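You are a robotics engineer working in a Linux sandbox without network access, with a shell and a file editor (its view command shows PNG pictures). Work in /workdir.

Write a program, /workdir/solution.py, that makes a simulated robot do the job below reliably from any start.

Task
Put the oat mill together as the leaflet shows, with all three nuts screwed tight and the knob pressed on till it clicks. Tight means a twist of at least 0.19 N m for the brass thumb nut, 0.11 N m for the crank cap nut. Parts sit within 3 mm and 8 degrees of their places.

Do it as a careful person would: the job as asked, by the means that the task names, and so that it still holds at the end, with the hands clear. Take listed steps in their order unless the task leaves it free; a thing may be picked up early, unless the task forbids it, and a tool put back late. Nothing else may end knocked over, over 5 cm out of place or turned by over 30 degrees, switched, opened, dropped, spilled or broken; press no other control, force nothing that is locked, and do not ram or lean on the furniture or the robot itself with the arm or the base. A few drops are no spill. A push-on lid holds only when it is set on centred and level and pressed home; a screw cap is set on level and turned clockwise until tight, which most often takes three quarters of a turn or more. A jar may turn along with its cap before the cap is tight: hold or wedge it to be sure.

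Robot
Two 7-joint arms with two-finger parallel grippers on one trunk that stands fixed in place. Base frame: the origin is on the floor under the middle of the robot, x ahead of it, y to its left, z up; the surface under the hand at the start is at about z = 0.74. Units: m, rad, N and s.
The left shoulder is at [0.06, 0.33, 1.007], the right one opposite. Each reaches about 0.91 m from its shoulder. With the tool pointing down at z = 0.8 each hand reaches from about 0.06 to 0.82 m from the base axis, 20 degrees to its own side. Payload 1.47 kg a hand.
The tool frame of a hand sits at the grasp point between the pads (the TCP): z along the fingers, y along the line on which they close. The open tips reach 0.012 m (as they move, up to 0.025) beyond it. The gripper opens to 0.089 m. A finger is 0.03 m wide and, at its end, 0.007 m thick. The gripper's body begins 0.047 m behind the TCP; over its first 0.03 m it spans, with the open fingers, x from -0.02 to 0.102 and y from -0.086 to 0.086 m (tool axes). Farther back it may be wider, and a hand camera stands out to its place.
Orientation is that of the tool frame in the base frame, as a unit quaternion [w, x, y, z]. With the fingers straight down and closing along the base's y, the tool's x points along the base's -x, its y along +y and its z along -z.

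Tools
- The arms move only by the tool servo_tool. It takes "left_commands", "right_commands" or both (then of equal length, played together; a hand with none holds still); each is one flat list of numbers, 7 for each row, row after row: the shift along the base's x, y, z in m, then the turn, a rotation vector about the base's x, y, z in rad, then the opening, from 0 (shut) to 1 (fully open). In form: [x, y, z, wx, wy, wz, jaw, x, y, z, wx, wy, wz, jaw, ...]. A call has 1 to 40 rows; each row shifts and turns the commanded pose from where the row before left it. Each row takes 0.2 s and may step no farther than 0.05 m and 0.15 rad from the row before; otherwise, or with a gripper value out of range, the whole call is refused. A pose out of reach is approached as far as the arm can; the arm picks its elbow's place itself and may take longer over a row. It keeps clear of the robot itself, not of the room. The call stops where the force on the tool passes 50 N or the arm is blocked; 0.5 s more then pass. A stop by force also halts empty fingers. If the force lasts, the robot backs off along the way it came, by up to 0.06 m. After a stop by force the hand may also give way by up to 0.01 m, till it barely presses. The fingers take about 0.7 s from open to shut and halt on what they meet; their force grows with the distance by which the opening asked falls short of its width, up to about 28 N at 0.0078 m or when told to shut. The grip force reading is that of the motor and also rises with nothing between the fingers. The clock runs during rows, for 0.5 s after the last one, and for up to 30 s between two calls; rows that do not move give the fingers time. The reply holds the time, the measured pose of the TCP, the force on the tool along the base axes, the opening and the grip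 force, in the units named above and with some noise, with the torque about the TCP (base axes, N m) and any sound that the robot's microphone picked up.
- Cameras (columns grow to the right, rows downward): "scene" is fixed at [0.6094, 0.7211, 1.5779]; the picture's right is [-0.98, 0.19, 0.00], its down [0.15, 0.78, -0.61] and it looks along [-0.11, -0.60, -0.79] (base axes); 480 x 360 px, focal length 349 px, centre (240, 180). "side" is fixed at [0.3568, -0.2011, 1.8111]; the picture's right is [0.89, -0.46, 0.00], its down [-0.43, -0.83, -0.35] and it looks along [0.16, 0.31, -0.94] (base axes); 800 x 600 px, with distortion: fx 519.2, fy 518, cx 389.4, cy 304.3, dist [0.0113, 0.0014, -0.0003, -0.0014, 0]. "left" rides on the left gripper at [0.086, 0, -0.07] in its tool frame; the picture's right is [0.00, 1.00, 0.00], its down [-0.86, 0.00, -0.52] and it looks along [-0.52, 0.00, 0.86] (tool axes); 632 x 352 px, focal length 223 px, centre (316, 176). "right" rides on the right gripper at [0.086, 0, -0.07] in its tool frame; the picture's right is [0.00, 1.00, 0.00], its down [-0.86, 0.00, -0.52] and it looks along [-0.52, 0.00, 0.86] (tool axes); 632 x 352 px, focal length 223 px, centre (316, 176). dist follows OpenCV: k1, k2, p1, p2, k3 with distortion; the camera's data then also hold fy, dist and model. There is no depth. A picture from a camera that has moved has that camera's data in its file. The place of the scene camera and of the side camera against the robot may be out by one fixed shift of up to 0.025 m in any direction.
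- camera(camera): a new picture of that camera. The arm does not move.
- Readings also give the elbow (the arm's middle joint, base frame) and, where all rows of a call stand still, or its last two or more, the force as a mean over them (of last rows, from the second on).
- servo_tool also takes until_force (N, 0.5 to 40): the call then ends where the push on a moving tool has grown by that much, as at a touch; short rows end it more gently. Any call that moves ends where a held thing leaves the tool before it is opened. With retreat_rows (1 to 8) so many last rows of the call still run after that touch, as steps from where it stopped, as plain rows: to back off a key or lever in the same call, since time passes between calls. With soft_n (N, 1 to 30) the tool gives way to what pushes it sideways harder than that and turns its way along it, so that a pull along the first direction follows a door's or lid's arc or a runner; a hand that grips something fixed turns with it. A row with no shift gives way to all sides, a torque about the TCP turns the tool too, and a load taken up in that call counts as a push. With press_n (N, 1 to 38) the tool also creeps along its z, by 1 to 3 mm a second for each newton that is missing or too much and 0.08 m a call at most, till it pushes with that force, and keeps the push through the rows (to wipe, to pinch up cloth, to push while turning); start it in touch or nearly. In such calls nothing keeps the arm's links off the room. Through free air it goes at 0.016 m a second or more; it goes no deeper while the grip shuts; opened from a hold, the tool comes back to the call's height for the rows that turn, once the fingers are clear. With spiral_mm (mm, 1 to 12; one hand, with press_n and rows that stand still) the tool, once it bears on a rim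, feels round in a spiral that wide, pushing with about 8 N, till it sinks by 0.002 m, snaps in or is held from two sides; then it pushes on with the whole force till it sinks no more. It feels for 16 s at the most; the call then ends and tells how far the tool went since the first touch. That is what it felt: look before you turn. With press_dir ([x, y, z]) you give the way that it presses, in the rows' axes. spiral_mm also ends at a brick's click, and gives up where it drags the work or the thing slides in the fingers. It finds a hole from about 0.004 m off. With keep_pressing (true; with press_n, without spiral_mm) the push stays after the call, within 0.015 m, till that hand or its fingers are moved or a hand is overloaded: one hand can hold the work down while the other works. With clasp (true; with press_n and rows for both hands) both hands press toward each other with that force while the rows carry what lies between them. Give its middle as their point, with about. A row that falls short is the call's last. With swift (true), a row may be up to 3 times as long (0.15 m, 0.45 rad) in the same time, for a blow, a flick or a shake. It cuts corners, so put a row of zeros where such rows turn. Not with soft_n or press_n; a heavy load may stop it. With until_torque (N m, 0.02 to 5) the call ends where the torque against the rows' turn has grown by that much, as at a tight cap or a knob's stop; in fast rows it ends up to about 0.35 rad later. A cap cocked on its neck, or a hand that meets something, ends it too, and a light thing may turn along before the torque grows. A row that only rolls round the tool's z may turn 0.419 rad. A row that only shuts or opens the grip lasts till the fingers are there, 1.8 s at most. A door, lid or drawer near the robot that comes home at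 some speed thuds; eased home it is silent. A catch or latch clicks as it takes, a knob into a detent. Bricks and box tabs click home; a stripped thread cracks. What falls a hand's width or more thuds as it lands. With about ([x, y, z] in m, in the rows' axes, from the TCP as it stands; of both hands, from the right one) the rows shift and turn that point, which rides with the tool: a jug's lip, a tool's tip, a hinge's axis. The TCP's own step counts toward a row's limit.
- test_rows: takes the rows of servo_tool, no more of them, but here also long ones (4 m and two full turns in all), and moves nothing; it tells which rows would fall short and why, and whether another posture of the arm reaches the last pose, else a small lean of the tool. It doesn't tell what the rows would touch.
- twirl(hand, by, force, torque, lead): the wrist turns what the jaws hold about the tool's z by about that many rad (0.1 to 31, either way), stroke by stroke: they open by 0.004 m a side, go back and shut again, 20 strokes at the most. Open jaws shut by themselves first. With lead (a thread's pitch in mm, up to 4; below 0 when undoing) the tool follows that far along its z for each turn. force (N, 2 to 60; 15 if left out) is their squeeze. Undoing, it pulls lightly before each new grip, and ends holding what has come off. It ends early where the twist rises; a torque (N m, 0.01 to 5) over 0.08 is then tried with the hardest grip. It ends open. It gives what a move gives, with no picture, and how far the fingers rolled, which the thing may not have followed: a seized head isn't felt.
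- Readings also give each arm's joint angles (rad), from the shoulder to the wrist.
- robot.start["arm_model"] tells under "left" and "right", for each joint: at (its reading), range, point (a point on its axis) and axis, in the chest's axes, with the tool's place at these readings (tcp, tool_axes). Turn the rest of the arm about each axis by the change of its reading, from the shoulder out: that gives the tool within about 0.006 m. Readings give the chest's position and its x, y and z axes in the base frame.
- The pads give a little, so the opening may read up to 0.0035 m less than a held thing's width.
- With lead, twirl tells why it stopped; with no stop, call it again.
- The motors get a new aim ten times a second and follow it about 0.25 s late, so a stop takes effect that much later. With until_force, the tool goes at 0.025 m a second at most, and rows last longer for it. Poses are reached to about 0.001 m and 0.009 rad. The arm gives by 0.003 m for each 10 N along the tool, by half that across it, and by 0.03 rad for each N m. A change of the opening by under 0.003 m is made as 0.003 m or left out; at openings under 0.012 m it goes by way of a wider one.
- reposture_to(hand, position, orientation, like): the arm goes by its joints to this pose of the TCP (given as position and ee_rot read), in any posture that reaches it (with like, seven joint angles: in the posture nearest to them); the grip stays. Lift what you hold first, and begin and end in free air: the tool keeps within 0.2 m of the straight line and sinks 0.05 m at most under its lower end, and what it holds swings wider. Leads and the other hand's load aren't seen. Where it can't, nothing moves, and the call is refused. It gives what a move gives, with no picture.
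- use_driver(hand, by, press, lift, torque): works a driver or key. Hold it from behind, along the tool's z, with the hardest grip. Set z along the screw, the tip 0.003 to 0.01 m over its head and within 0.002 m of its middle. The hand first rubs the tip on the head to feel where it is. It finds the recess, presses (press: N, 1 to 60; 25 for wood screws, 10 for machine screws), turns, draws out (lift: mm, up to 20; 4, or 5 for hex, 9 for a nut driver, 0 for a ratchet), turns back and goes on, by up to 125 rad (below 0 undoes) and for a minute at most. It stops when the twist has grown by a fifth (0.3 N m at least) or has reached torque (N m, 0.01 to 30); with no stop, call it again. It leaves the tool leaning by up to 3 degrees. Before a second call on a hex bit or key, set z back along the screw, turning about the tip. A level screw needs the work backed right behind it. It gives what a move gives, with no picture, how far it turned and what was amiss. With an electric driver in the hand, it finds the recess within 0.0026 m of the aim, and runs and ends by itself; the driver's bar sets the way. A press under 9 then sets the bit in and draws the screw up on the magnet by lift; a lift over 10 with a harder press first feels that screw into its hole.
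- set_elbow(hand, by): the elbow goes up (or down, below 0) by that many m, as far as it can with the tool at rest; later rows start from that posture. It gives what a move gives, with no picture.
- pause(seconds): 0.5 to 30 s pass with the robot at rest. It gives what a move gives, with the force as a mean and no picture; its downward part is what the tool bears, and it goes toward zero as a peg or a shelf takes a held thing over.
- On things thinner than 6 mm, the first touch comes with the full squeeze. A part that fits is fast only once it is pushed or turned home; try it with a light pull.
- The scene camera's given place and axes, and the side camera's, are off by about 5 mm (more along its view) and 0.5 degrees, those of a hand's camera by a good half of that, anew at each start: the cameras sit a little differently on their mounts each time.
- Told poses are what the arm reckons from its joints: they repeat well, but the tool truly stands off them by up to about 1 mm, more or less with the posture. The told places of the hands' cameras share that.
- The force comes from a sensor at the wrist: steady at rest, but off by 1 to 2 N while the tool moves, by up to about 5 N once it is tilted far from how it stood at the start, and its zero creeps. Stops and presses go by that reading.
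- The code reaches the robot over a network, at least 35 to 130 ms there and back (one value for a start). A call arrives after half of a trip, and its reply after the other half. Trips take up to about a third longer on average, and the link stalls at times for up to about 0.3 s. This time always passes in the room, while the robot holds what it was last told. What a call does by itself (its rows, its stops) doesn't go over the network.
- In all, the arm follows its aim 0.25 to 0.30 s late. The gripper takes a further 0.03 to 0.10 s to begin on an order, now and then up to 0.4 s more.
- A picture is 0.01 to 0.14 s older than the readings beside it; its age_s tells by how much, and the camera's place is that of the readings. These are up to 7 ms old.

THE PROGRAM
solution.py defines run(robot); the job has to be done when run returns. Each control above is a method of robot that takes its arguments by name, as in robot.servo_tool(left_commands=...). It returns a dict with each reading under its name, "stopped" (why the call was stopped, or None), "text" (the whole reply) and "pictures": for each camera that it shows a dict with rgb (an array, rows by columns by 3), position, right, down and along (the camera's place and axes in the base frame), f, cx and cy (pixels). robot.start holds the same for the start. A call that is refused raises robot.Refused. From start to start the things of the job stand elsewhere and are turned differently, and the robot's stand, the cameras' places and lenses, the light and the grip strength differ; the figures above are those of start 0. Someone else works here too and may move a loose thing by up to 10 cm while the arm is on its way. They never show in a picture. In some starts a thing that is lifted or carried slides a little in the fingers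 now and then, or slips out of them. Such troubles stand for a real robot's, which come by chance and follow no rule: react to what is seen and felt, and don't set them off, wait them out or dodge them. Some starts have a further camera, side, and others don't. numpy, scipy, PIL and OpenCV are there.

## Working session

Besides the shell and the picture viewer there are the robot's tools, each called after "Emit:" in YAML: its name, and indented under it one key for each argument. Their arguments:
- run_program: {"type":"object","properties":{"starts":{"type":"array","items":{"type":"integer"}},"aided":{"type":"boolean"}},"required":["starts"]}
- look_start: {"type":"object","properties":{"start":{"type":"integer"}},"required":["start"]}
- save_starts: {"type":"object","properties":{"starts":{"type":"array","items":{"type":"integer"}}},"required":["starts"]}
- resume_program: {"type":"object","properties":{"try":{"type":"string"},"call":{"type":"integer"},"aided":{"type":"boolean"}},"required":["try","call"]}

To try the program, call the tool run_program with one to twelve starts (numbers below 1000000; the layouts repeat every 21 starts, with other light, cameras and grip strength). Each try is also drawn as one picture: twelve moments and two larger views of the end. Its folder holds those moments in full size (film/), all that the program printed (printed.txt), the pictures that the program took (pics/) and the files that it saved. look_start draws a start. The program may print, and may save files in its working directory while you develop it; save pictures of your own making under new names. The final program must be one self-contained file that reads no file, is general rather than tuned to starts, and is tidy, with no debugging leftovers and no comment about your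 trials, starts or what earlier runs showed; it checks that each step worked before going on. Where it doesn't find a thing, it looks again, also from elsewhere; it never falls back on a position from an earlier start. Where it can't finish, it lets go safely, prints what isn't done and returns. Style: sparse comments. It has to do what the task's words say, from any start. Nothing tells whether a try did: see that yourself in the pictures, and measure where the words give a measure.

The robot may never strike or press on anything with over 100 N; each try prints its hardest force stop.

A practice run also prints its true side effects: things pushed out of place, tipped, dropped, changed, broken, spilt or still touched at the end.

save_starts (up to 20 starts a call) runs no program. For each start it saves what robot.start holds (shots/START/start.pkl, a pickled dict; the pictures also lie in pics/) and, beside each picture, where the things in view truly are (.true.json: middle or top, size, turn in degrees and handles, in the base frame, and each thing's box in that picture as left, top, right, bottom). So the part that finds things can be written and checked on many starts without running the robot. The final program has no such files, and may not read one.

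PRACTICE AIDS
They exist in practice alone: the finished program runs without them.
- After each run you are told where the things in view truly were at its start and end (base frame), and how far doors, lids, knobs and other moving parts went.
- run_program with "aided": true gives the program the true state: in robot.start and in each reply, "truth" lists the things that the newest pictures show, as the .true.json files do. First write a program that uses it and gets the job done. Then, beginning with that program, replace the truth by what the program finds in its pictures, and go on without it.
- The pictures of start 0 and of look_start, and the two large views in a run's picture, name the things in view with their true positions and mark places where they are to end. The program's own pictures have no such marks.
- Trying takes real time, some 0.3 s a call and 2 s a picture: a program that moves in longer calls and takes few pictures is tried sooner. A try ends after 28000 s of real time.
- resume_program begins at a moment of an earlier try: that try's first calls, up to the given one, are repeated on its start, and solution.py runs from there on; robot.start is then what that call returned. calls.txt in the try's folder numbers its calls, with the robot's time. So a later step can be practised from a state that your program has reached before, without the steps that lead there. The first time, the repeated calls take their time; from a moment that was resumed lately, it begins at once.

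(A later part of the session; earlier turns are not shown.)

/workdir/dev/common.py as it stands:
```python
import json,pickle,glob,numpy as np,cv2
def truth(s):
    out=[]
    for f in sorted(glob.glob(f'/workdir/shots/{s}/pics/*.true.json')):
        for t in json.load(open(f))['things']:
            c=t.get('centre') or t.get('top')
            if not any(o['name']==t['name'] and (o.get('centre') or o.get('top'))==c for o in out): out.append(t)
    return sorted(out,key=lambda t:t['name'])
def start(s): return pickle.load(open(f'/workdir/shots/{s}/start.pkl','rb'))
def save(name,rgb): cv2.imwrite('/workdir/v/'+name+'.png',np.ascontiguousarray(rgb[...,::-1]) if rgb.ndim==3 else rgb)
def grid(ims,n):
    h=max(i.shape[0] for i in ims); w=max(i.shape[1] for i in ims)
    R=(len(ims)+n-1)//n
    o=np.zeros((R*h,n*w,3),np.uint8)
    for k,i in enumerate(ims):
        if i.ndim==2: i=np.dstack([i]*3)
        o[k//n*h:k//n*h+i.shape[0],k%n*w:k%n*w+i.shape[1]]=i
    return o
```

View /workdir/v/a.png

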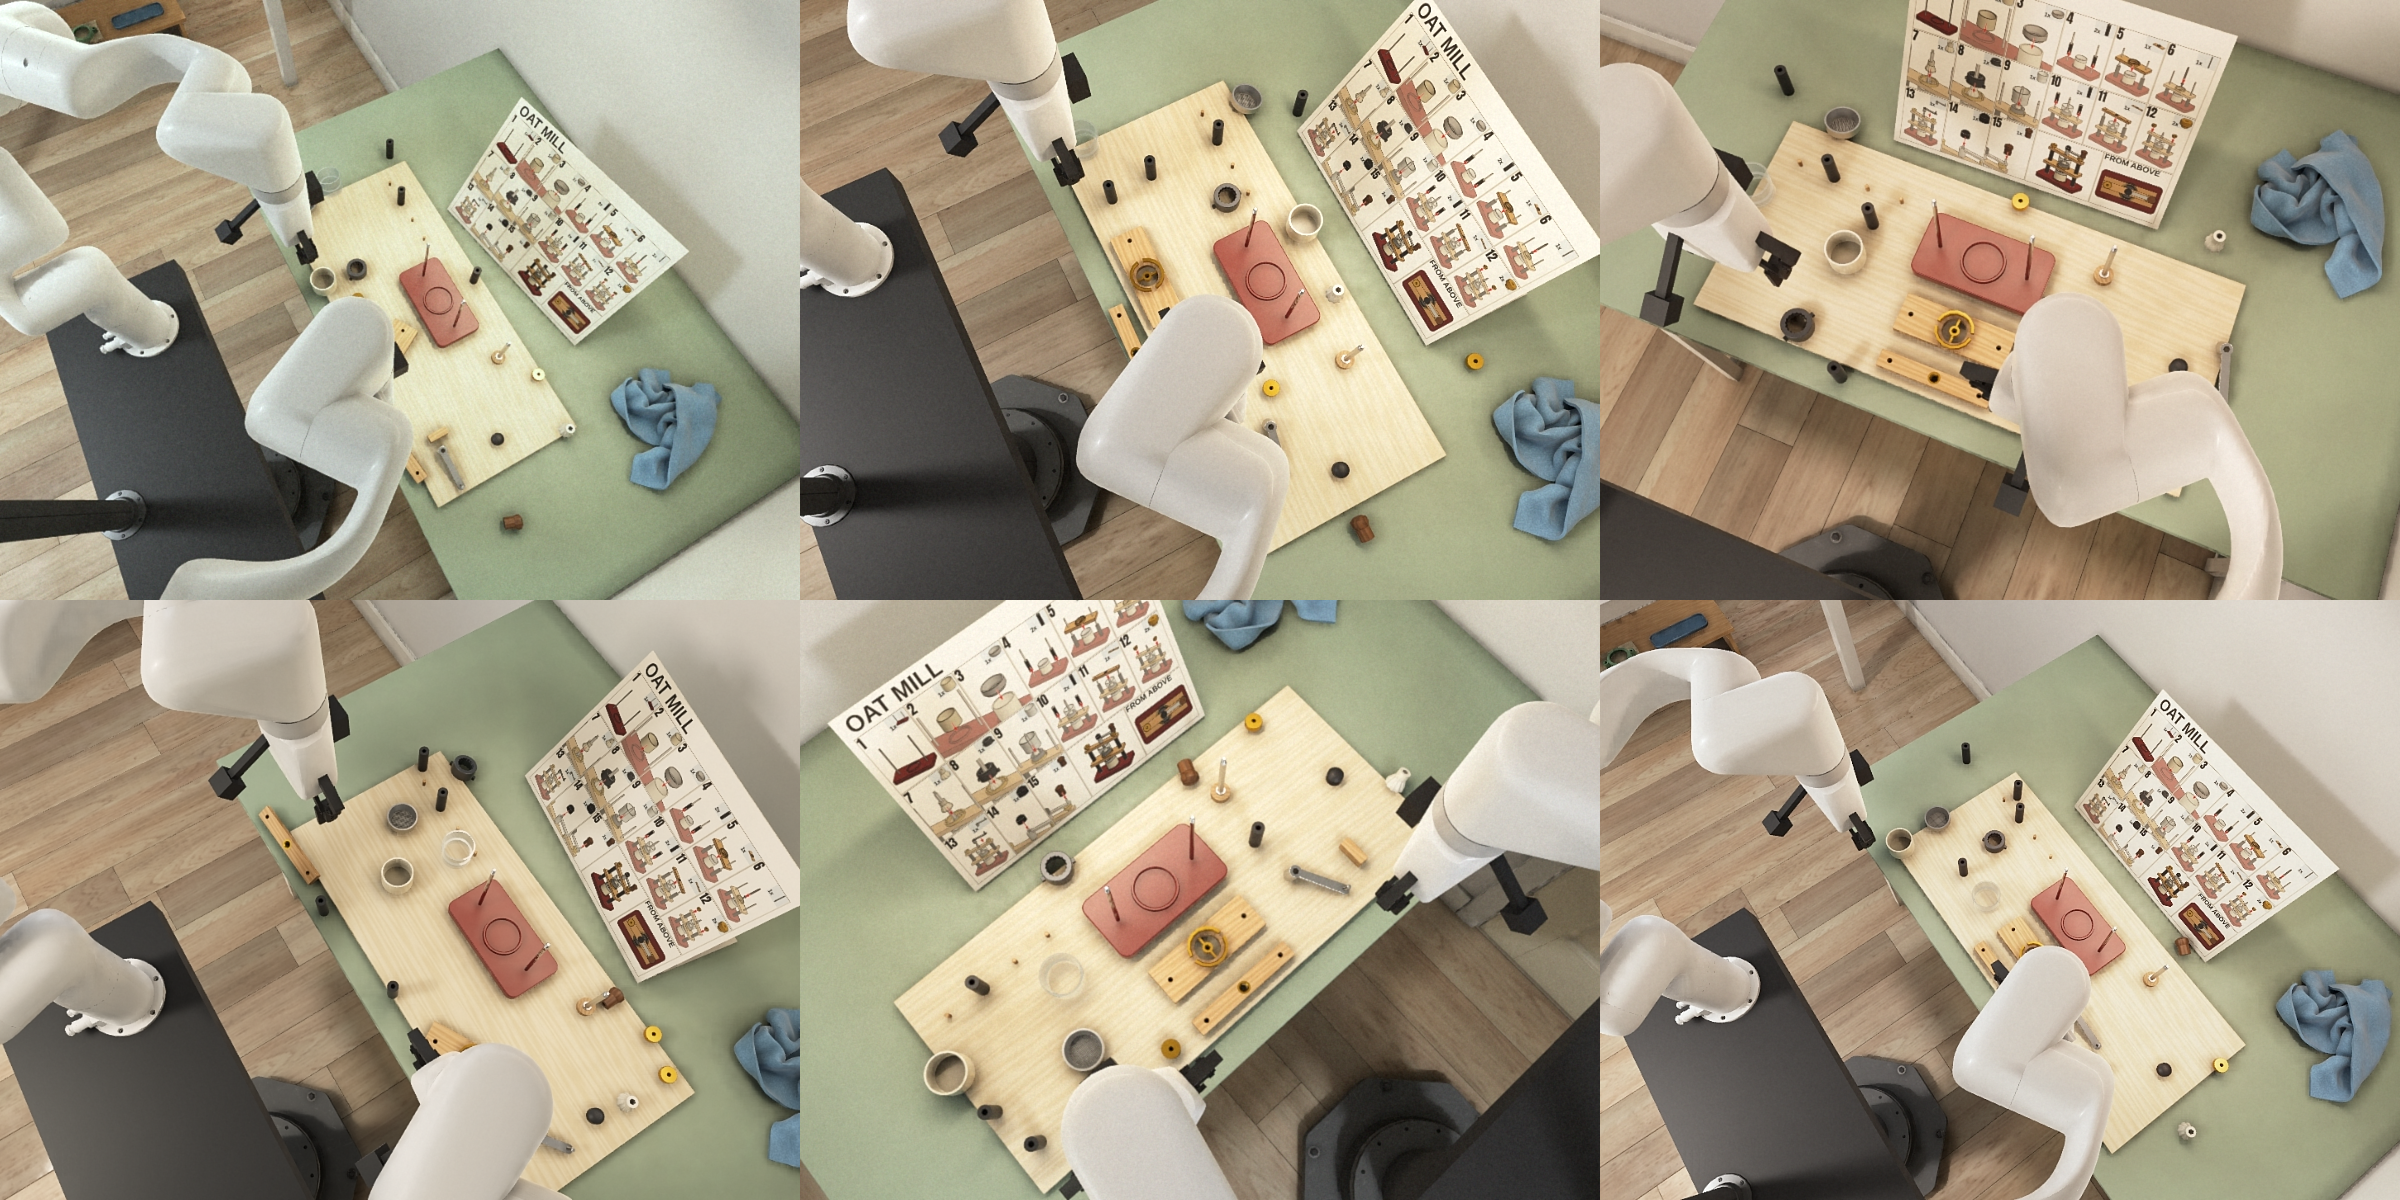

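View /workdir/v/b.png

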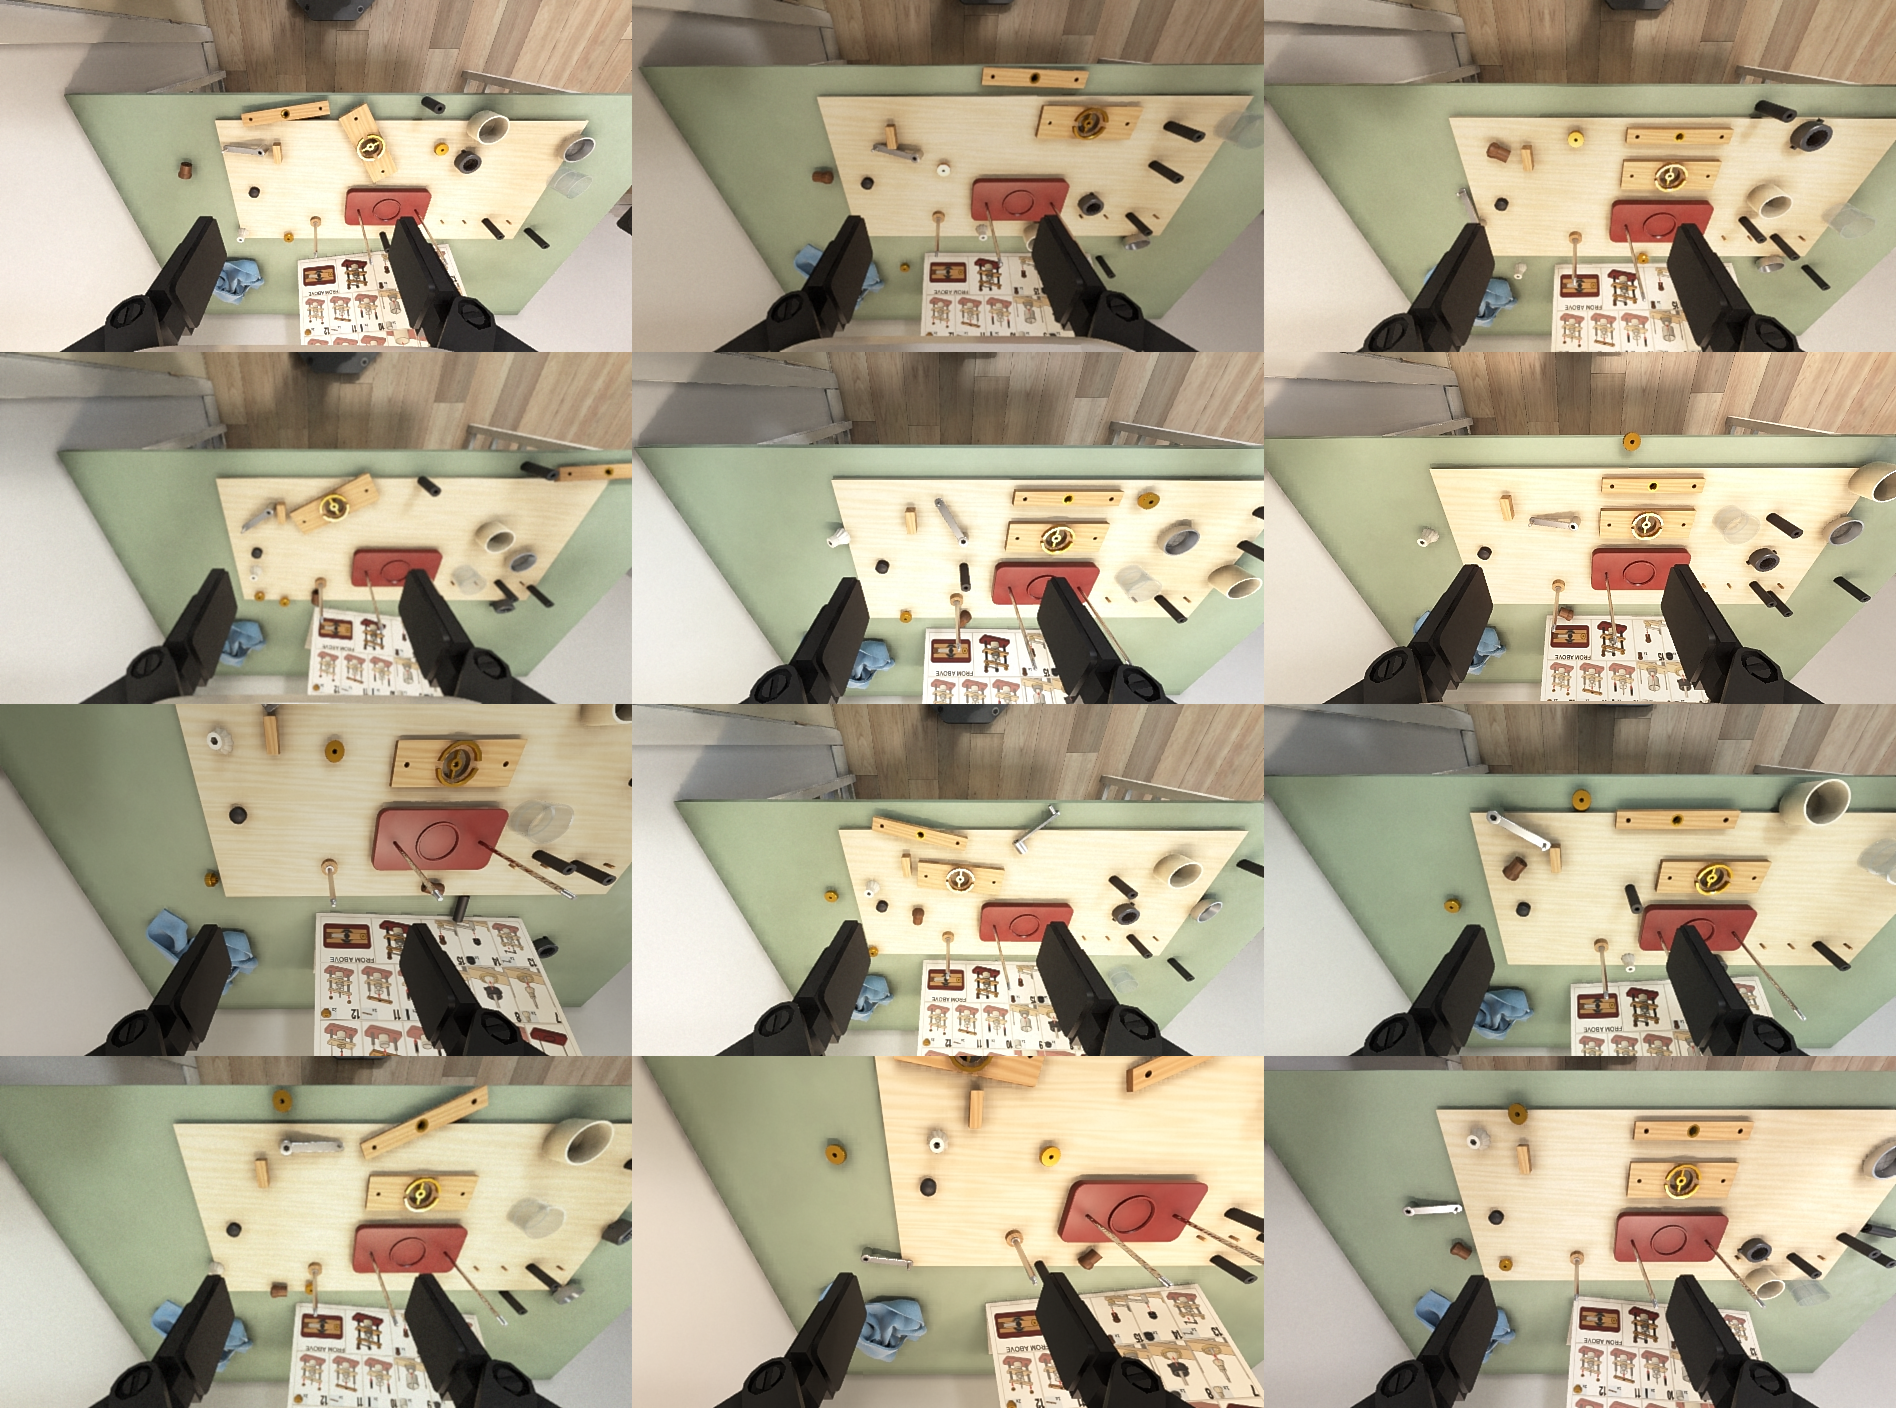

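```bash
cd /workdir/dev; python3 -c "
from common import *
from collections import defaultdict
D=defaultdict(list)
for s in range(21):
    for t in truth(s):
        c=t['centre']
        D[t['name']].append(f'{s}:({c[0]*1000:.0f},{c[1]*1000:.0f},{c[2]*1000-740:.0f})'+(f'y{t[\"yaw\"]:.0f}' if t['size'][0]>.06 else '')+(f'T{t[\"tilt\"]}' if t['tilt'] else ''))
for k,v in D.items():
    if k!='spacer post': print(k,len(v),' '.join(v))
print([v for v in D['spacer post'] if 'T' in v],len(D['spacer post']))
print([(round(start(s)['pictures']['left']['f']),round(start(s)['pictures']['right']['f'])) for s in range(23)])
"

```

```text
brass thumb nut 42 0:(482,177,17) 0:(733,-145,17) 1:(558,-162,17) 1:(861,-269,8) 2:(457,-222,17) 2:(743,-74,17) 3:(723,-225,17) 3:(743,-165,17) 4:(506,215,17) 4:(781,-184,17) 5:(729,-317,17) 5:(436,-1,8) 6:(557,-334,13)T90 6:(359,-123,17) 7:(728,-257,17) 7:(570,-319,8) 8:(588,-389,8) 8:(409,-164,8) 9:(350,-217,8) 9:(680,-183,17) 10:(546,-490,8) 10:(547,-199,17) 11:(645,-265,17) 11:(382,-203,17) 12:(531,-165,17) 12:(637,17,17) 13:(306,-246,17) 13:(494,-192,17) 14:(674,276,17) 14:(353,60,8) 15:(587,-44,17) 15:(497,-137,17) 16:(354,-176,8) 16:(521,-276,17) 17:(349,-235,8) 17:(695,-343,17) 18:(627,-250,17) 18:(796,-249,17) 19:(731,-111,17) 19:(735,-317,17) 20:(595,-324,17) 20:(774,-49,17)
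burr deck 21 0:(477,34,19)y-149 1:(469,85,19)y89 2:(525,-60,19)y-90 3:(478,-52,19)y119 4:(575,90,19)y-90 5:(575,40,19)y-90 6:(375,40,19)y-90 7:(521,-52,19)y-96 8:(525,40,19)y-90 9:(475,-10,19)y-90 10:(428,-311,19)y81 11:(475,40,19)y-90 12:(425,-10,19)y-90 13:(374,74,19)y92 14:(475,140,19)y-90 15:(575,90,19)y-90 16:(475,-10,19)y-90 17:(475,-10,19)y-90 18:(575,-10,19)y-90 19:(525,40,19)y-90 20:(575,-10,19)y-90
cone burr 21 0:(723,-264,23) 1:(723,-76,23) 2:(796,-360,14) 3:(646,-225,23) 4:(578,-280,19)T30 5:(608,-367,14) 6:(347,-270,23) 7:(545,-228,23) 8:(724,-67,23) 9:(631,-367,23) 10:(530,-350,23) 11:(415,-265,23) 12:(381,-168,23) 13:(648,-217,14) 14:(510,9,23) 15:(822,-136,14) 16:(698,-427,14) 17:(796,-239,14) 18:(663,-445,14) 19:(437,-140,23) 20:(529,-302,23)
crank cap nut 21 0:(592,-215,18) 1:(592,-315,18) 2:(592,-365,18) 3:(592,-215,18) 4:(642,-215,18) 5:(642,-265,18) 6:(442,-265,18) 7:(592,-215,18) 8:(592,-265,18) 9:(542,-315,18) 10:(592,-365,18) 11:(542,-265,18) 12:(492,-315,18) 13:(442,-265,18) 14:(542,-165,18) 15:(642,-215,18) 16:(542,-315,18) 17:(542,-315,18) 18:(642,-315,18) 19:(592,-265,18) 20:(642,-315,18)
flour cup 21 0:(434,244,27) 1:(733,47,27) 2:(573,127,27) 3:(541,271,27) 4:(668,445,27) 5:(493,388,27) 6:(306,205,27) 7:(497,344,27) 8:(411,132,24)T14 9:(397,178,27) 10:(464,83,27) 11:(688,256,27) 12:(348,155,27) 13:(329,-95,27) 14:(453,328,27) 15:(770,437,27) 16:(527,422,18) 17:(401,171,27) 18:(463,-158,25)T15 19:(533,386,27) 20:(644,143,27)
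flour sieve 21 0:(481,445,18) 1:(761,294,14)T15 2:(767,225,14)T13 3:(609,363,18) 4:(580,300,18) 5:(589,396,18) 6:(362,405,17)T22 7:(598,469,14)T13 8:(544,407,16)T20 9:(703,361,15)T16 10:(558,222,18) 11:(444,346,18) 12:(365,282,18) 13:(316,406,16)T21 14:(705,453,16)T19 15:(487,219,18) 16:(484,177,18) 17:(735,380,9) 18:(458,253,14)T14 19:(429,202,18) 20:(554,365,14)T15
mill axle 21 0:(682,-75,66) 1:(682,-175,66) 2:(682,-225,66) 3:(682,-75,66) 4:(732,-75,66) 5:(732,-125,66) 6:(532,-125,66) 7:(682,-75,66) 8:(682,-125,66) 9:(632,-175,66) 10:(682,-225,66) 11:(632,-125,66) 12:(582,-175,66) 13:(532,-125,66) 14:(632,-25,66) 15:(732,-75,66) 16:(632,-175,66) 17:(632,-175,66) 18:(732,-175,66) 19:(682,-125,66) 20:(732,-175,66)
mill bridge 21 0:(414,-131,12)y98T14 1:(399,-17,6)y88 2:(453,-60,15)y-90 3:(414,427,11)y94T31 4:(503,90,15)y-90 5:(503,40,15)y-90 6:(269,18,13)y-80T16 7:(432,-123,15)y-103 8:(434,-35,15)y-90 9:(378,-32,15)y115 10:(430,-48,15)y114 11:(403,40,15)y-90 12:(313,-46,12)y-79T13 13:(303,40,15)y-90 14:(390,-56,15)y-90 15:(454,19,6)y85 16:(403,-10,15)y-90 17:(382,4,15)y-64 18:(457,58,6)y-86 19:(453,40,15)y-90 20:(503,-10,15)y-90
mill crank 21 0:(484,-219,21)y-90T14 1:(522,-247,21)y-101T14 2:(604,-426,17)y-162T21 3:(506,-202,21)y-51T14 4:(543,-87,21)y-147T14 5:(571,-125,21)y-90T14 6:(294,-170,21)y-65T14 7:(423,76,15)y130T90 8:(447,-247,27)y58T4 9:(405,-178,21)y89T14 10:(727,-443,16)y75T8 11:(527,-371,12)y88T14 12:(361,-261,29)y50 13:(532,-349,12)y-16T14 14:(684,48,21)y-86T14 15:(569,-134,21)y-81T14 16:(419,-279,21)y-176T15 17:(384,-142,17)y176T21 18:(573,-158,21)y99T14 19:(474,-263,21)y-139T14 20:(732,-344,21)y-24T14
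mill hopper 21 0:(556,467,27)T13 1:(476,342,30) 2:(617,294,30) 3:(654,257,30) 4:(669,260,30) 5:(568,188,30) 6:(449,178,30) 7:(825,380,21) 8:(489,287,30) 9:(511,178,30) 10:(704,274,30) 11:(711,358,27)T15 12:(617,155,30) 13:(445,476,21) 14:(586,561,21) 15:(579,274,30) 16:(388,347,27)T15 17:(584,415,21) 18:(597,172,30) 19:(762,382,26)T13 20:(699,400,21)
ring burr 21 0:(512,240,20) 1:(645,146,20) 2:(452,145,20) 3:(760,392,16)T17 4:(795,171,20) 5:(656,283,20) 6:(740,354,11) 7:(606,301,20) 8:(732,108,20) 9:(548,360,17)T17 10:(480,274,20) 11:(610,213,20) 12:(421,363,17)T17 13:(585,250,20) 14:(579,312,20) 15:(490,433,20) 16:(698,348,17)T17 17:(442,334,20) 18:(671,322,20) 19:(599,474,11) 20:(654,290,20)
['6:(625,133,12)T82', '11:(574,434,8)T90', '14:(481,529,8)T90', '16:(723,119,21)T62'] 84
[(223, 223), (223, 223), (223, 223), (223, 223), (223, 223), (223, 223), (223, 223), (223, 223), (223, 223), (223, 223), (223, 223), (223, 223), (223, 223), (223, 223), (223, 223), (223, 223), (223, 223), (223, 223), (223, 223), (223, 223), (223, 223), (223, 223), (223, 223)]
```

Emit:
look_start:
  start: 4

```text
t: 0.0
left_position: [0.4516, 0.2849, 1.0186]
left_ee_rot: [-0.002, -0.003, 1.0, -0.002]
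left_contact_force: [0.0, 0.0, 0.0]
left_torque: [0.0, 0.0, 0.0]
left_width: 0.0888
left_grasp_force: 0.0
left_joint angles: [1.166, -0.478, -0.881, 2.164, -0.37, 1.316, -2.693]
left_elbow: [0.056, 0.4432, 1.2821]
right_position: [0.4539, -0.092, 1.0075]
right_ee_rot: [0.0, 0.0, 1.0, -0.001]
right_contact_force: [0.0, 0.0, 0.0]
right_torque: [0.0, 0.0, 0.0]
right_width: 0.0888
right_grasp_force: 0.0
right_joint angles: [0.469, -0.054, 0.073, 1.984, 0.003, 1.211, -2.601]
right_elbow: [0.0911, -0.3099, 1.302]
chest position: [-0.0, -0.0, 1.0069]
chest axes: [[1.0, 0.0, 0.0], [0.0, 1.0, 0.0], [0.0, 0.0, 1.0]]
pictures: runs/003_start4/pics/000_scene.png, runs/003_start4/pics/000_right.png, runs/003_start4/pics/000_left.png, runs/003_start4/pics/000_side.png
```

```bash
cd /workdir/dev; python3 -c "
from common import *
def ray(p,u,v):
    d=p['along']+p['right']*(u-p['cx'])/p['f']+p['down']*(v-p['cy'])/p['f']; return p['position'],d/np.linalg.norm(d)
def tri(rs):
    A=sum(np.eye(3)-np.outer(d,d) for o,d in rs); b=sum((np.eye(3)-np.outer(d,d))@o for o,d in rs); return np.linalg.solve(A,b)
P=start(0)['pictures']
for uv in [(577,345),(447,200)]:
    o,d=ray(P['side'],*uv); print(o+d*(0.74-o[2])/d[2])
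print(tri([ray(P['side'],688,251),ray(P['scene'],30,93)]))
print(tri([ray(P['side'],520,97),ray(P['scene'],29,233)]))
"

```

```text
[ 0.85645518 -0.11269615  0.74      ]
[0.78875011 0.32780979 0.74      ]
[ 0.99984617 -0.08445779  1.00711235]
[0.93193218 0.33624671 1.00117407]
```

```bash
cd /workdir; cat > dev/explib.py <<'E'
import numpy as np, pickle, time
from scipy.spatial.transform import Rotation as Rot
DOWN=np.diag([-1.,1,-1])
def Rz(a): return Rot.from_rotvec([0,0,a]).as_matrix()
def Ry(a): return Rot.from_rotvec([0,a,0]).as_matrix()
def Rx(a): return Rot.from_rotvec([a,0,0]).as_matrix()
CAM=np.array([0.086,0,-0.07]); ALONG=np.array([-0.518,0,0.855])
class X:
    def __init__(s,robot):
        s.r=robot; s.last=robot.start; s.jaw={'left':1,'right':1}; s.n=0
    def pose(s,h):
        q=s.last[h+'_ee_rot']; return np.array(s.last[h+'_position']),Rot.from_quat([*q[1:],q[0]]).as_matrix()
    def go(s,h,p=None,R=None,jaw=None,step=.045,hold=0,**kw):
        p0,R0=s.pose(h)
        p=p0 if p is None else np.array(p); R=R0 if R is None else R
        if jaw is not None: s.jaw[h]=jaw
        w=Rot.from_matrix(R@R0.T).as_rotvec()
        n=int(max(1,np.ceil(np.linalg.norm(p-p0)/step),np.ceil(np.linalg.norm(w)/.14)))
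        rows=[*((p-p0)/n),*(w/n),s.jaw[h]]*n+[0,0,0,0,0,0,s.jaw[h]]*hold
        t=time.time()
        s.last=s.r.servo_tool(**{h+'_commands':[float(x) for x in rows]},**kw)
        p1,R1=s.pose(h)
        print('go',h,p.round(4),'err',((p1-p)*1000).round(1),np.degrees(Rot.from_matrix(R1@R.T).as_rotvec()).round(2),s.last['stopped'],'F',s.last[h+'_contact_force'],'w',s.last[h+'_width'],'q',s.last[h+'_joint angles'],list(s.last.get('pictures',{})),round(time.time()-t,2))
        return s.last
    def cam(s,h,name=None):
        r=s.r.camera(camera=h)
        d=dict(r['pictures'][h]); d['truth']=r.get('truth'); 
        if h in('left','right'): d['tool']=s.pose(h)
        pickle.dump(d,open(f'{name or s.n}.pkl','wb')); s.n+=1
        return r
    def view(s,h,target,dist,R,name=None):
        s.go(h,np.array(target)-R@(ALONG*dist+CAM),R)
        return s.cam(h,name)
E
cat dev/explib.py > solution.py; cat >> solution.py <<'E'
def run(robot):
    x=X(robot)
    print([a for a in dir(robot) if not a.startswith('_')])
    print(robot.start.get('truth'))
    a,b,c=np.array([.856,-.113,.74]),np.array([.789,.328,.74]),np.array([1.0,-.084,1.005])
    x.go('left',[.35,.45,1.1])
    R=Rz(.15)@Ry(-np.radians(30))@DOWN
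    for j,v in enumerate([.72,.43,.14]):
        for i,u in enumerate([.17,.5]):
            r=x.view('right',a+(b-a)*u+(c-a)*(v+.1),.15,R,f'leaf{j}{i}')
    print(r['text'], r.keys())
    x.go('right',[.5,-.1,1.05],DOWN)
    x.go('right',[.35,-.45,1.1],DOWN)
    x.go('left',[.5,.3,1.1])
    for j,v in enumerate([.72,.43,.14]):
        x.view('left',a+(b-a)*.83+(c-a)*(v+.1),.15,R,f'leaf{j}2')
    r=x.go('left',[.5,.3,1.1],DOWN)
    print(r['text'])
E
```

```text
(no output)
```

Emit:
run_program:
  starts: [0]
  aided: true

```text
start 0: the program ran to its end; ended at 27 s after 23 calls; force stops 0; side effects: pressed on panel door leaf with the arm or base; picture: runs/004_start0/film.png
truly, at the start (base frame, m): flour cup middle [0.434, 0.244, 0.767], turned 93.0 degrees; flour sieve middle [0.481, 0.445, 0.758], turned 94.0 degrees; spacer post middle [0.393, 0.132, 0.768], turned 20.0 degrees; spacer post middle [0.723, 0.483, 0.768], turned 167.0 degrees; spacer post middle [0.682, 0.35, 0.777], turned -90.0 degrees; spacer post middle [0.729, 0.1, 0.777], turned 131.0 degrees; burr deck middle [0.477, 0.034, 0.759], turned -149.0 degrees; mill axle middle [0.682, -0.075, 0.806], turned -90.0 degrees; cone burr middle [0.723, -0.264, 0.763], turned -174.0 degrees; ring burr middle [0.512, 0.24, 0.76], turned 28.0 degrees; mill hopper middle [0.556, 0.467, 0.767], turned -4.0 degrees; mill bridge middle [0.414, -0.131, 0.752], turned 98.0 degrees; mill crank middle [0.484, -0.219, 0.761], turned -90.0 degrees; brass thumb nut middle [0.482, 0.177, 0.757], turned 74.0 degrees; brass thumb nut middle [0.733, -0.145, 0.757], turned -73.0 degrees; crank cap nut middle [0.592, -0.215, 0.758], turned -90.0 degrees
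truly, at the end (base frame, m): flour cup middle [0.434, 0.244, 0.767], turned 93.0 degrees; flour sieve middle [0.481, 0.445, 0.758], turned 94.0 degrees; spacer post middle [0.393, 0.132, 0.768], turned 20.0 degrees; spacer post middle [0.723, 0.483, 0.768], turned 167.0 degrees; spacer post middle [0.682, 0.35, 0.777], turned -90.0 degrees; spacer post middle [0.729, 0.1, 0.777], turned 131.0 degrees; burr deck middle [0.477, 0.034, 0.759], turned -149.0 degrees; mill axle middle [0.682, -0.075, 0.806], turned -90.0 degrees; cone burr middle [0.723, -0.264, 0.763], turned -174.0 degrees; ring burr middle [0.512, 0.24, 0.76], turned 28.0 degrees; mill hopper middle [0.556, 0.467, 0.767], turned -4.0 degrees; mill bridge middle [0.414, -0.131, 0.752], turned 98.0 degrees; mill crank middle [0.484, -0.219, 0.761], turned -90.0 degrees; brass thumb nut middle [0.482, 0.177, 0.757], turned 74.0 degrees; brass thumb nut middle [0.733, -0.145, 0.757], turned -73.0 degrees; crank cap nut middle [0.592, -0.215, 0.758], turned -90.0 degrees
  2.41 -0.69] None F [-0.1, -0.5, 0.1] w 0.0887 q [0.417, 1.239, -0.11, 0.433, -0.014, 1.004, -2.868] [] 1.04
go right [0.8354 0.1112 0.8582] err [  -8.8 -143.4   51.3] [ 0.08  2.41 -0.69] None F [-0.2, -0.4, 0.1] w 0.0887 q [0.421, 1.248, -0.11, 0.422, -0.016, 1.004, -2.862] [] 0.56
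taken dict_keys(['stopped', 'text', 'taken', 'truth', 'pictures'])
go right [ 0.5  -0.1   1.05] err [-1.6 -0.1 -1.4] [ 0.11 -0.34  0.11] None F [0.1, -0.4, -0.3] w 0.0887 q [0.534, 0.049, -0.052, 1.751, 0.0, 1.337, -2.662] [] 1.75
go right [ 0.35 -0.45  1.1 ] err [ 14.5  41.3 -16.3] [-2.75  2.18 -0.46] stopped in row 9 (right hand): the arm was blocked (forearm on something outside); the commanded pose is now the measured one F [0.3, -0.3, -0.1] w 0.0887 q [0.471, -0.62, -0.476, 2.178, -0.314, 1.574, -3.049] [] 3.7
go left [0.5 0.3 1.1] err [ 0.8  1.  -0.2] [0.12 0.23 0.23] None F [0.0, -0.1, -0.1] w 0.0887 q [1.656, -0.579, -1.18, 1.758, -0.536, 1.627, -2.63] [] 1.28
go left [0.8968 0.2735 1.0119] err [-42.4   3.3   8.4] [-0.07  2.17 -0.97] None F [-0.2, 0.1, 0.0] w 0.0887 q [3.051, -1.154, -2.126, 0.421, -1.105, 1.3, -2.73] [] 2.24
go left [0.855  0.2651 0.935 ] err [-0.4 -0.6 -1.5] [-0.18  0.46 -0.08] None F [0.0, 0.1, -0.6] w 0.0887 q [2.796, -1.178, -1.995, 0.904, -1.323, 1.093, -2.45] [] 0.91
go left [0.8133 0.2567 0.8582] err [ 0.3 -0.1  1. ] [ 0.2 -0.2  0. ] None F [0.6, -0.7, -0.1] w 0.0887 q [2.625, -1.143, -2.042, 1.29, -1.445, 0.927, -2.204] [] 0.84
go left [0.5 0.3 1.1] err [ 0.3 -0.4 -0.5] [-0.11 -0.46  0.  ] None F [0.3, -0.3, 0.4] w 0.0887 q [1.751, -0.731, -1.148, 1.754, -0.665, 1.698, -2.522] [] 1.79
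t: 27.4
left_position: [0.5003, 0.2996, 1.0995]
left_ee_rot: [0.004, 0.0, 1.0, -0.001]
left_contact_force: [0.3, -0.3, 0.4]
left_torque: [0.05, 0.06, -0.01]
left_width: 0.0887
left_grasp_force: 0.0
left_joint angles: [1.751, -0.731, -1.148, 1.754, -0.665, 1.698, -2.522]
left_elbow: [0.139, 0.4981, 1.2391]
right_position: [0.3647, -0.4085, 1.0835]
right_ee_rot: [-0.02, 0.004, 1.0, -0.023]
right_contact_force: [0.4, -0.1, -0.2]
right_torque: [0.02, 0.05, 0.01]
right_width: 0.0887
right_grasp_force: 0.1
right_joint angles: [0.471, -0.62, -0.478, 2.178, -0.314, 1.574, -3.049]
right_elbow: [-0.0469, -0.412, 1.2729]
left joints allow a turn about the tool's z of: [0.873, -5.934]
chest position: [0.0001, -0.0002, 1.0071]
chest axes: [[1.0, 0.0001, -0.0001], [-0.0001, 1.0, 0.0001], [0.0001, -0.0001, 1.0]]
hardest press of base, trunk or arm so far: 181 N
stops so far: 1
```

```bash
cd /workdir; ls runs/004_start0 runs/004_start0/*/ ; cut -c1-260 runs/004_start0/printed.txt | head -12; head -5 runs/004_start0/calls.txt | cut -c1-200; cd dev; python3 -c "
from common import *
ims=[pickle.load(open(glob.glob(f'../runs/004_start0/**/leaf{j}{i}.pkl',recursive=True)[0],'rb'))['rgb'][::-1,::-1] for j in range(3) for i in (2,1,0)]
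save('a',grid(ims,3))"
```

```text
runs/004_start0:
calls.txt
film
film.png
leaf00.pkl
leaf01.pkl
leaf02.pkl
leaf10.pkl
leaf11.pkl
leaf12.pkl
leaf20.pkl
leaf21.pkl
leaf22.pkl
pics
printed.txt
solution.py

runs/004_start0/film/:
00_0s.png
01_0s.png
02_5s.png
03_5s.png
04_11s.png
05_11s.png
06_18s.png
07_18s.png
08_24s.png
09_24s.png
10_27s.png
11_27s.png

runs/004_start0/pics/:
000_left.json
000_left.png
000_right.json
000_right.png
000_scene.json
000_scene.png
000_side.json
000_side.png
004_right.json
004_right.png
006_right.json
006_right.png
008_right.json
008_right.png
010_right.json
010_right.png
012_right.json
012_right.png
015_right.json
015_right.png
021_left.json
021_left.png
024_left.json
024_left.png
026_left.json
026_left.png
['Refused', 'start']
[{'name': 'flour cup', 'centre': [0.434, 0.244, 0.767], 'size': [0.054, 0.054, 0.037], 'yaw': 93.0, 'tilt': 0, 'foot_top_z': [0.749, 0.786]}, {'name': 'flour sieve', 'centre': [0.481, 0.445, 0.758], 'size': [0.054, 0.054, 0.018], 'yaw': 94.0, 'tilt': 0, 'foot_
go left [0.35 0.45 1.1 ] err [-0.7 -0.2  0.4] [-0.23 -0.11 -0.  ] None F [-0.1, -0.2, 0.3] w 0.0887 q [1.08, -1.072, -0.749, 2.094, -0.682, 1.89, -2.733] [] 1.61
go right [ 0.941  -0.0175  1.0119] err [-183.5  -20.4   28.5] [-0.46  9.68 -2.92] None F [-0.1, -0.2, -0.1] w 0.0887 q [0.449, 0.984, -0.082, 0.457, -0.03, 1.361, -2.82] [] 2.42
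go right [0.9189 0.128  1.0119] err [-159.7 -164.8   27.2] [-0.5   9.45 -2.7 ] None F [-0.2, 0.0, -0.2] w 0.0887 q [0.447, 1.021, -0.087, 0.394, -0.023, 1.382, -2.827] [] 1.08
go right [ 0.8992 -0.0259  0.935 ] err [-136.8  -10.3  100.3] [-0.73  9.07 -2.65] None F [-0.4, -0.3, 0.1] w 0.0887 q [0.447, 1.03, -0.089, 0.396, -0.026, 1.368, -2.827] [] 0.55
go right [0.8771 0.1196 0.935 ] err [-114.  -153.4   97.8] [-0.61  8.97 -2.62] None F [-0.5, -0.5, 0.0] w 0.0887 q [0.45, 1.033, -0.089, 0.398, -0.028, 1.361, -2.824] [] 0.55
go right [ 0.8575 -0.0343  0.8582] err [-30.3  -1.5  53.1] [ 0.08  2.41 -0.69] None F [-0.1, -0.5, 0.1] w 0.0887 q [0.417, 1.239, -0.11, 0.433, -0.014, 1.004, -2.868] [] 1.04
go right [0.8354 0.1112 0.8582] err [  -8.8 -143.4   51.3] [ 0.08  2.41 -0.69] None F [-0.2, -0.4, 0.1] w 0.0887 q [0.421, 1.248, -0.11, 0.422, -0.016, 1.004, -2.862] [] 0.56
taken dict_keys(['stopped', 'text', 'taken', 'truth', 'pictures'])
go right [ 0.5  -0.1   1.05] err [-1.6 -0.1 -1.4] [ 0.11 -0.34  0.11] None F [0.1, -0.4, -0.3] w 0.0887 q [0.534, 0.049, -0.052, 1.751, 0.0, 1.337, -2.662] [] 1.75
go right [ 0.35 -0.45  1.1 ] err [ 14.5  41.3 -16.3] [-2.75  2.18 -0.46] stopped in row 9 (right hand): the arm was blocked (forearm on something outside); the commanded pose is now the measured one F [0.3, -0.3, -0.1] w 0.0887 q [0.471, -0.62, -0.476, 2.178, 
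1 1.8 s servo_tool
2 5.0 s servo_tool
3 5.1 s camera
4 6.7 s servo_tool
5 6.7 s camera
```

View /workdir/v/a.png

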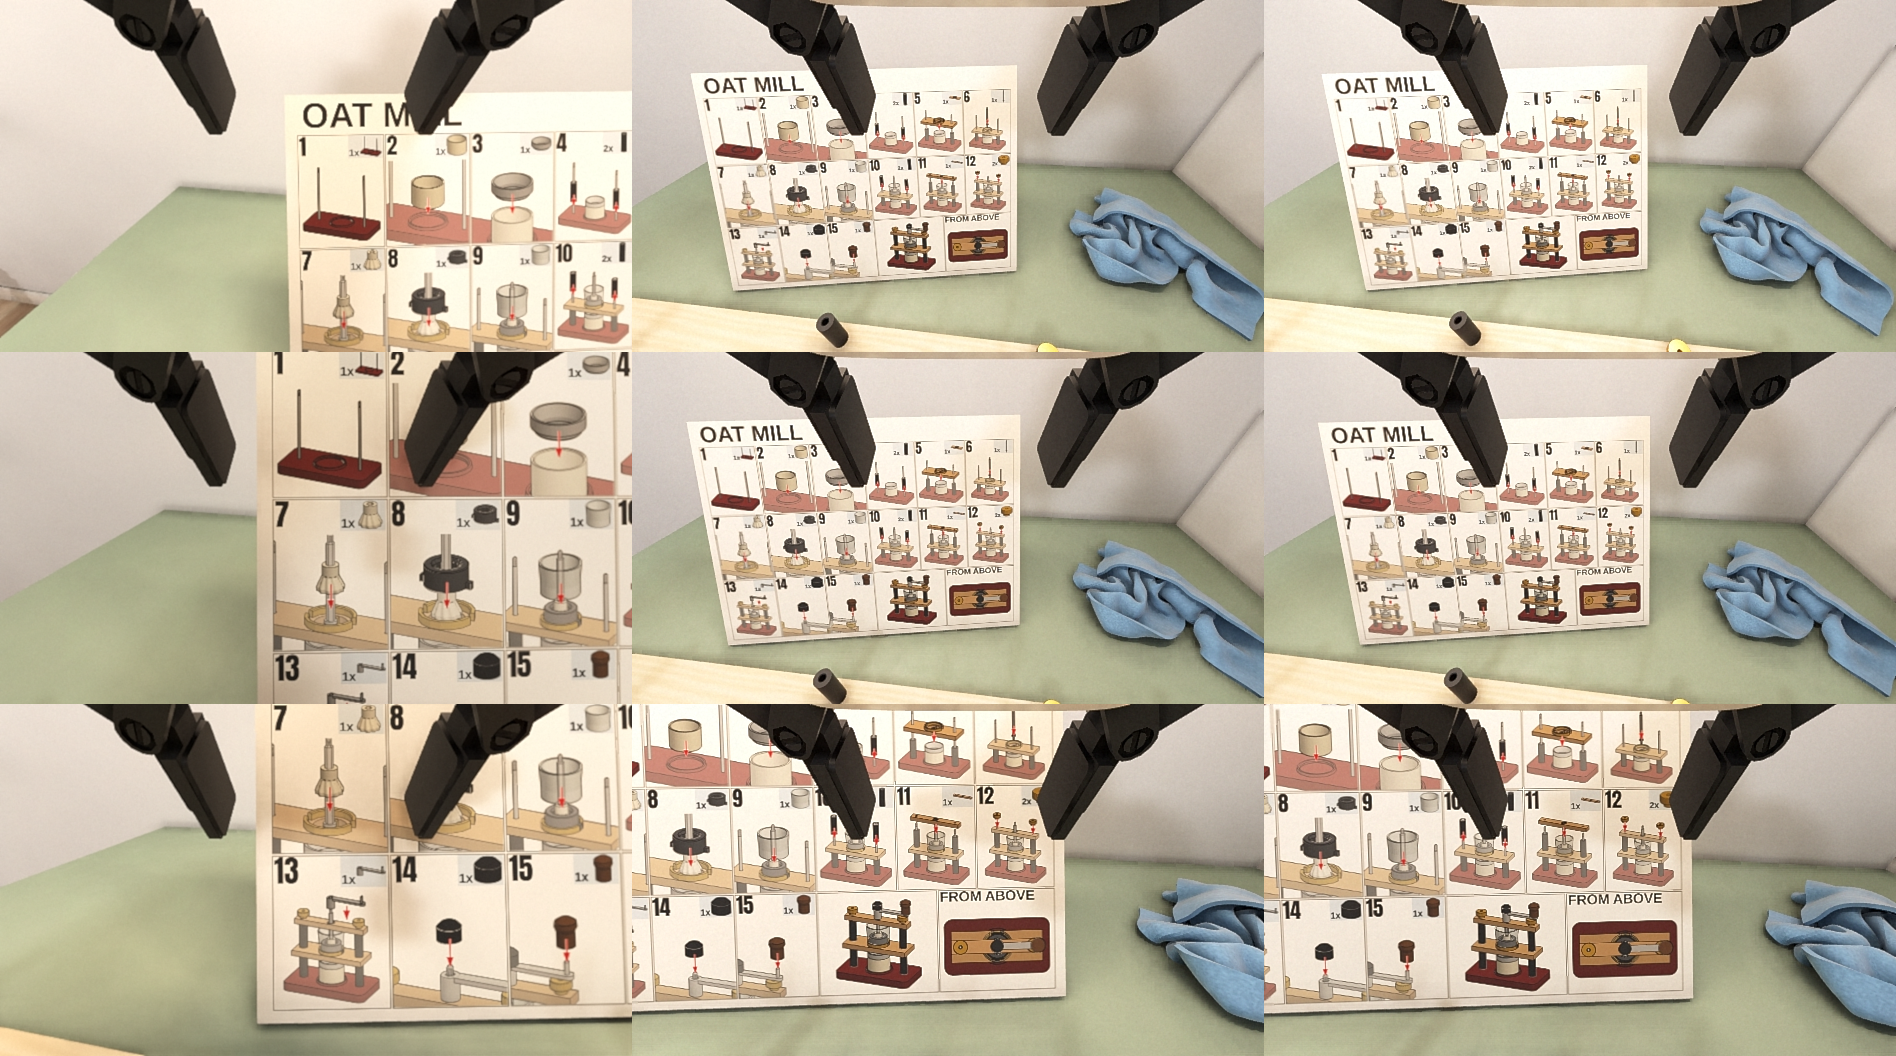

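View /workdir/runs/004_start0/film.png

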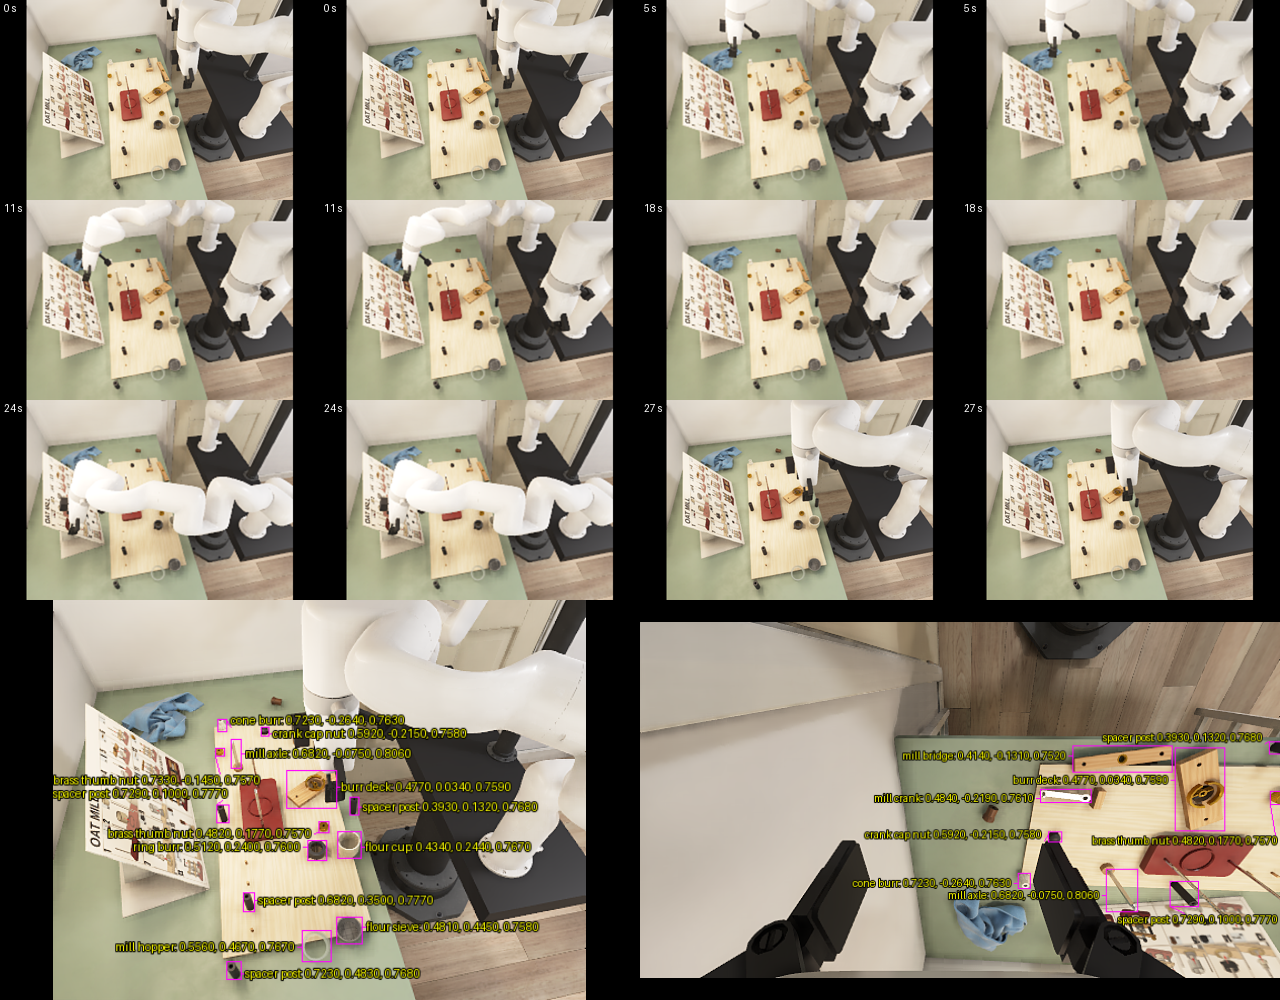

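```bash
cd /workdir; cat dev/explib.py > solution.py; cat >> solution.py <<'E'
def run(robot):
    x=X(robot)
    L=dict(cup=(.434,.244,.767),sieve=(.481,.445,.758),hopper=(.556,.467,.767),post=(.682,.35,.777),ring=(.512,.24,.76),nut=(.482,.177,.757))
    Rr=dict(deck=(.477,.034,.759),bridge=(.414,-.131,.752),crank=(.484,-.219,.761),knob=(.515,-.375,.75),cap=(.592,-.215,.758),cone=(.723,-.264,.763),axle=(.682,-.075,.83))
    x.go('right',[.5,-.3,1.05])
    for h,D in(('left',L),('right',Rr)):
        for k,p in D.items():
            p=np.array(p)
            zt=dict(axle=.89,deck=.83,bridge=.82,crank=.81,knob=.79,cap=.8,cone=.8,post=.83).get(k,.815)
            for i,(yaw,off) in enumerate([(0,.075),(0,.015),(1.57,.04),(3.14,.03)]):
                if k=='axle': yaw=[0,0,1.57,3.14][i]; zt=.9
                R=Rz(yaw)@DOWN
                t=p-R[:,0]*off; t[2]=zt
                if i==0: x.go(h,[t[0],t[1],.97],R)
                if k=='axle' and i>=2: x.go(h,[*x.pose(h)[0][:2],.97]);x.go(h,[t[0],t[1],.97],R)
                x.go(h,t,R); x.cam(h,f'{k}{i}')
            x.go(h,[t[0],t[1],.97],R)
        if h=='left': x.go('left',[.45,.4,1.05],Rz(.3)@DOWN)
    for i,(yaw,t) in enumerate([(0.01,(.66,.09,.97)),(0,(.56,.09,.95)),(0,(.53,.09,.86)),(0,(.53,.09,.97)),(1.57,(.62,-.0,.97))]):
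        x.go('right',t,Rz(yaw)@DOWN); x.cam('right',f'base{i}')
    x.go('right',(.5,-.15,1.05),Rz(1.57)@Ry(-np.radians(58.8))@DOWN)
    for i,(yaw,jaw) in enumerate([(0,1),(1.5708,1),(1.5708,.6),(1.5708,.3),(1.5708,0)]):
        x.go('left',(.5,.06,.95),Rz(yaw)@DOWN,jaw,hold=4); x.cam('right',f'grip{i}'); x.cam('left',f'own{i}')
        print(x.last['text'])
E
```

```text
(no output)
```

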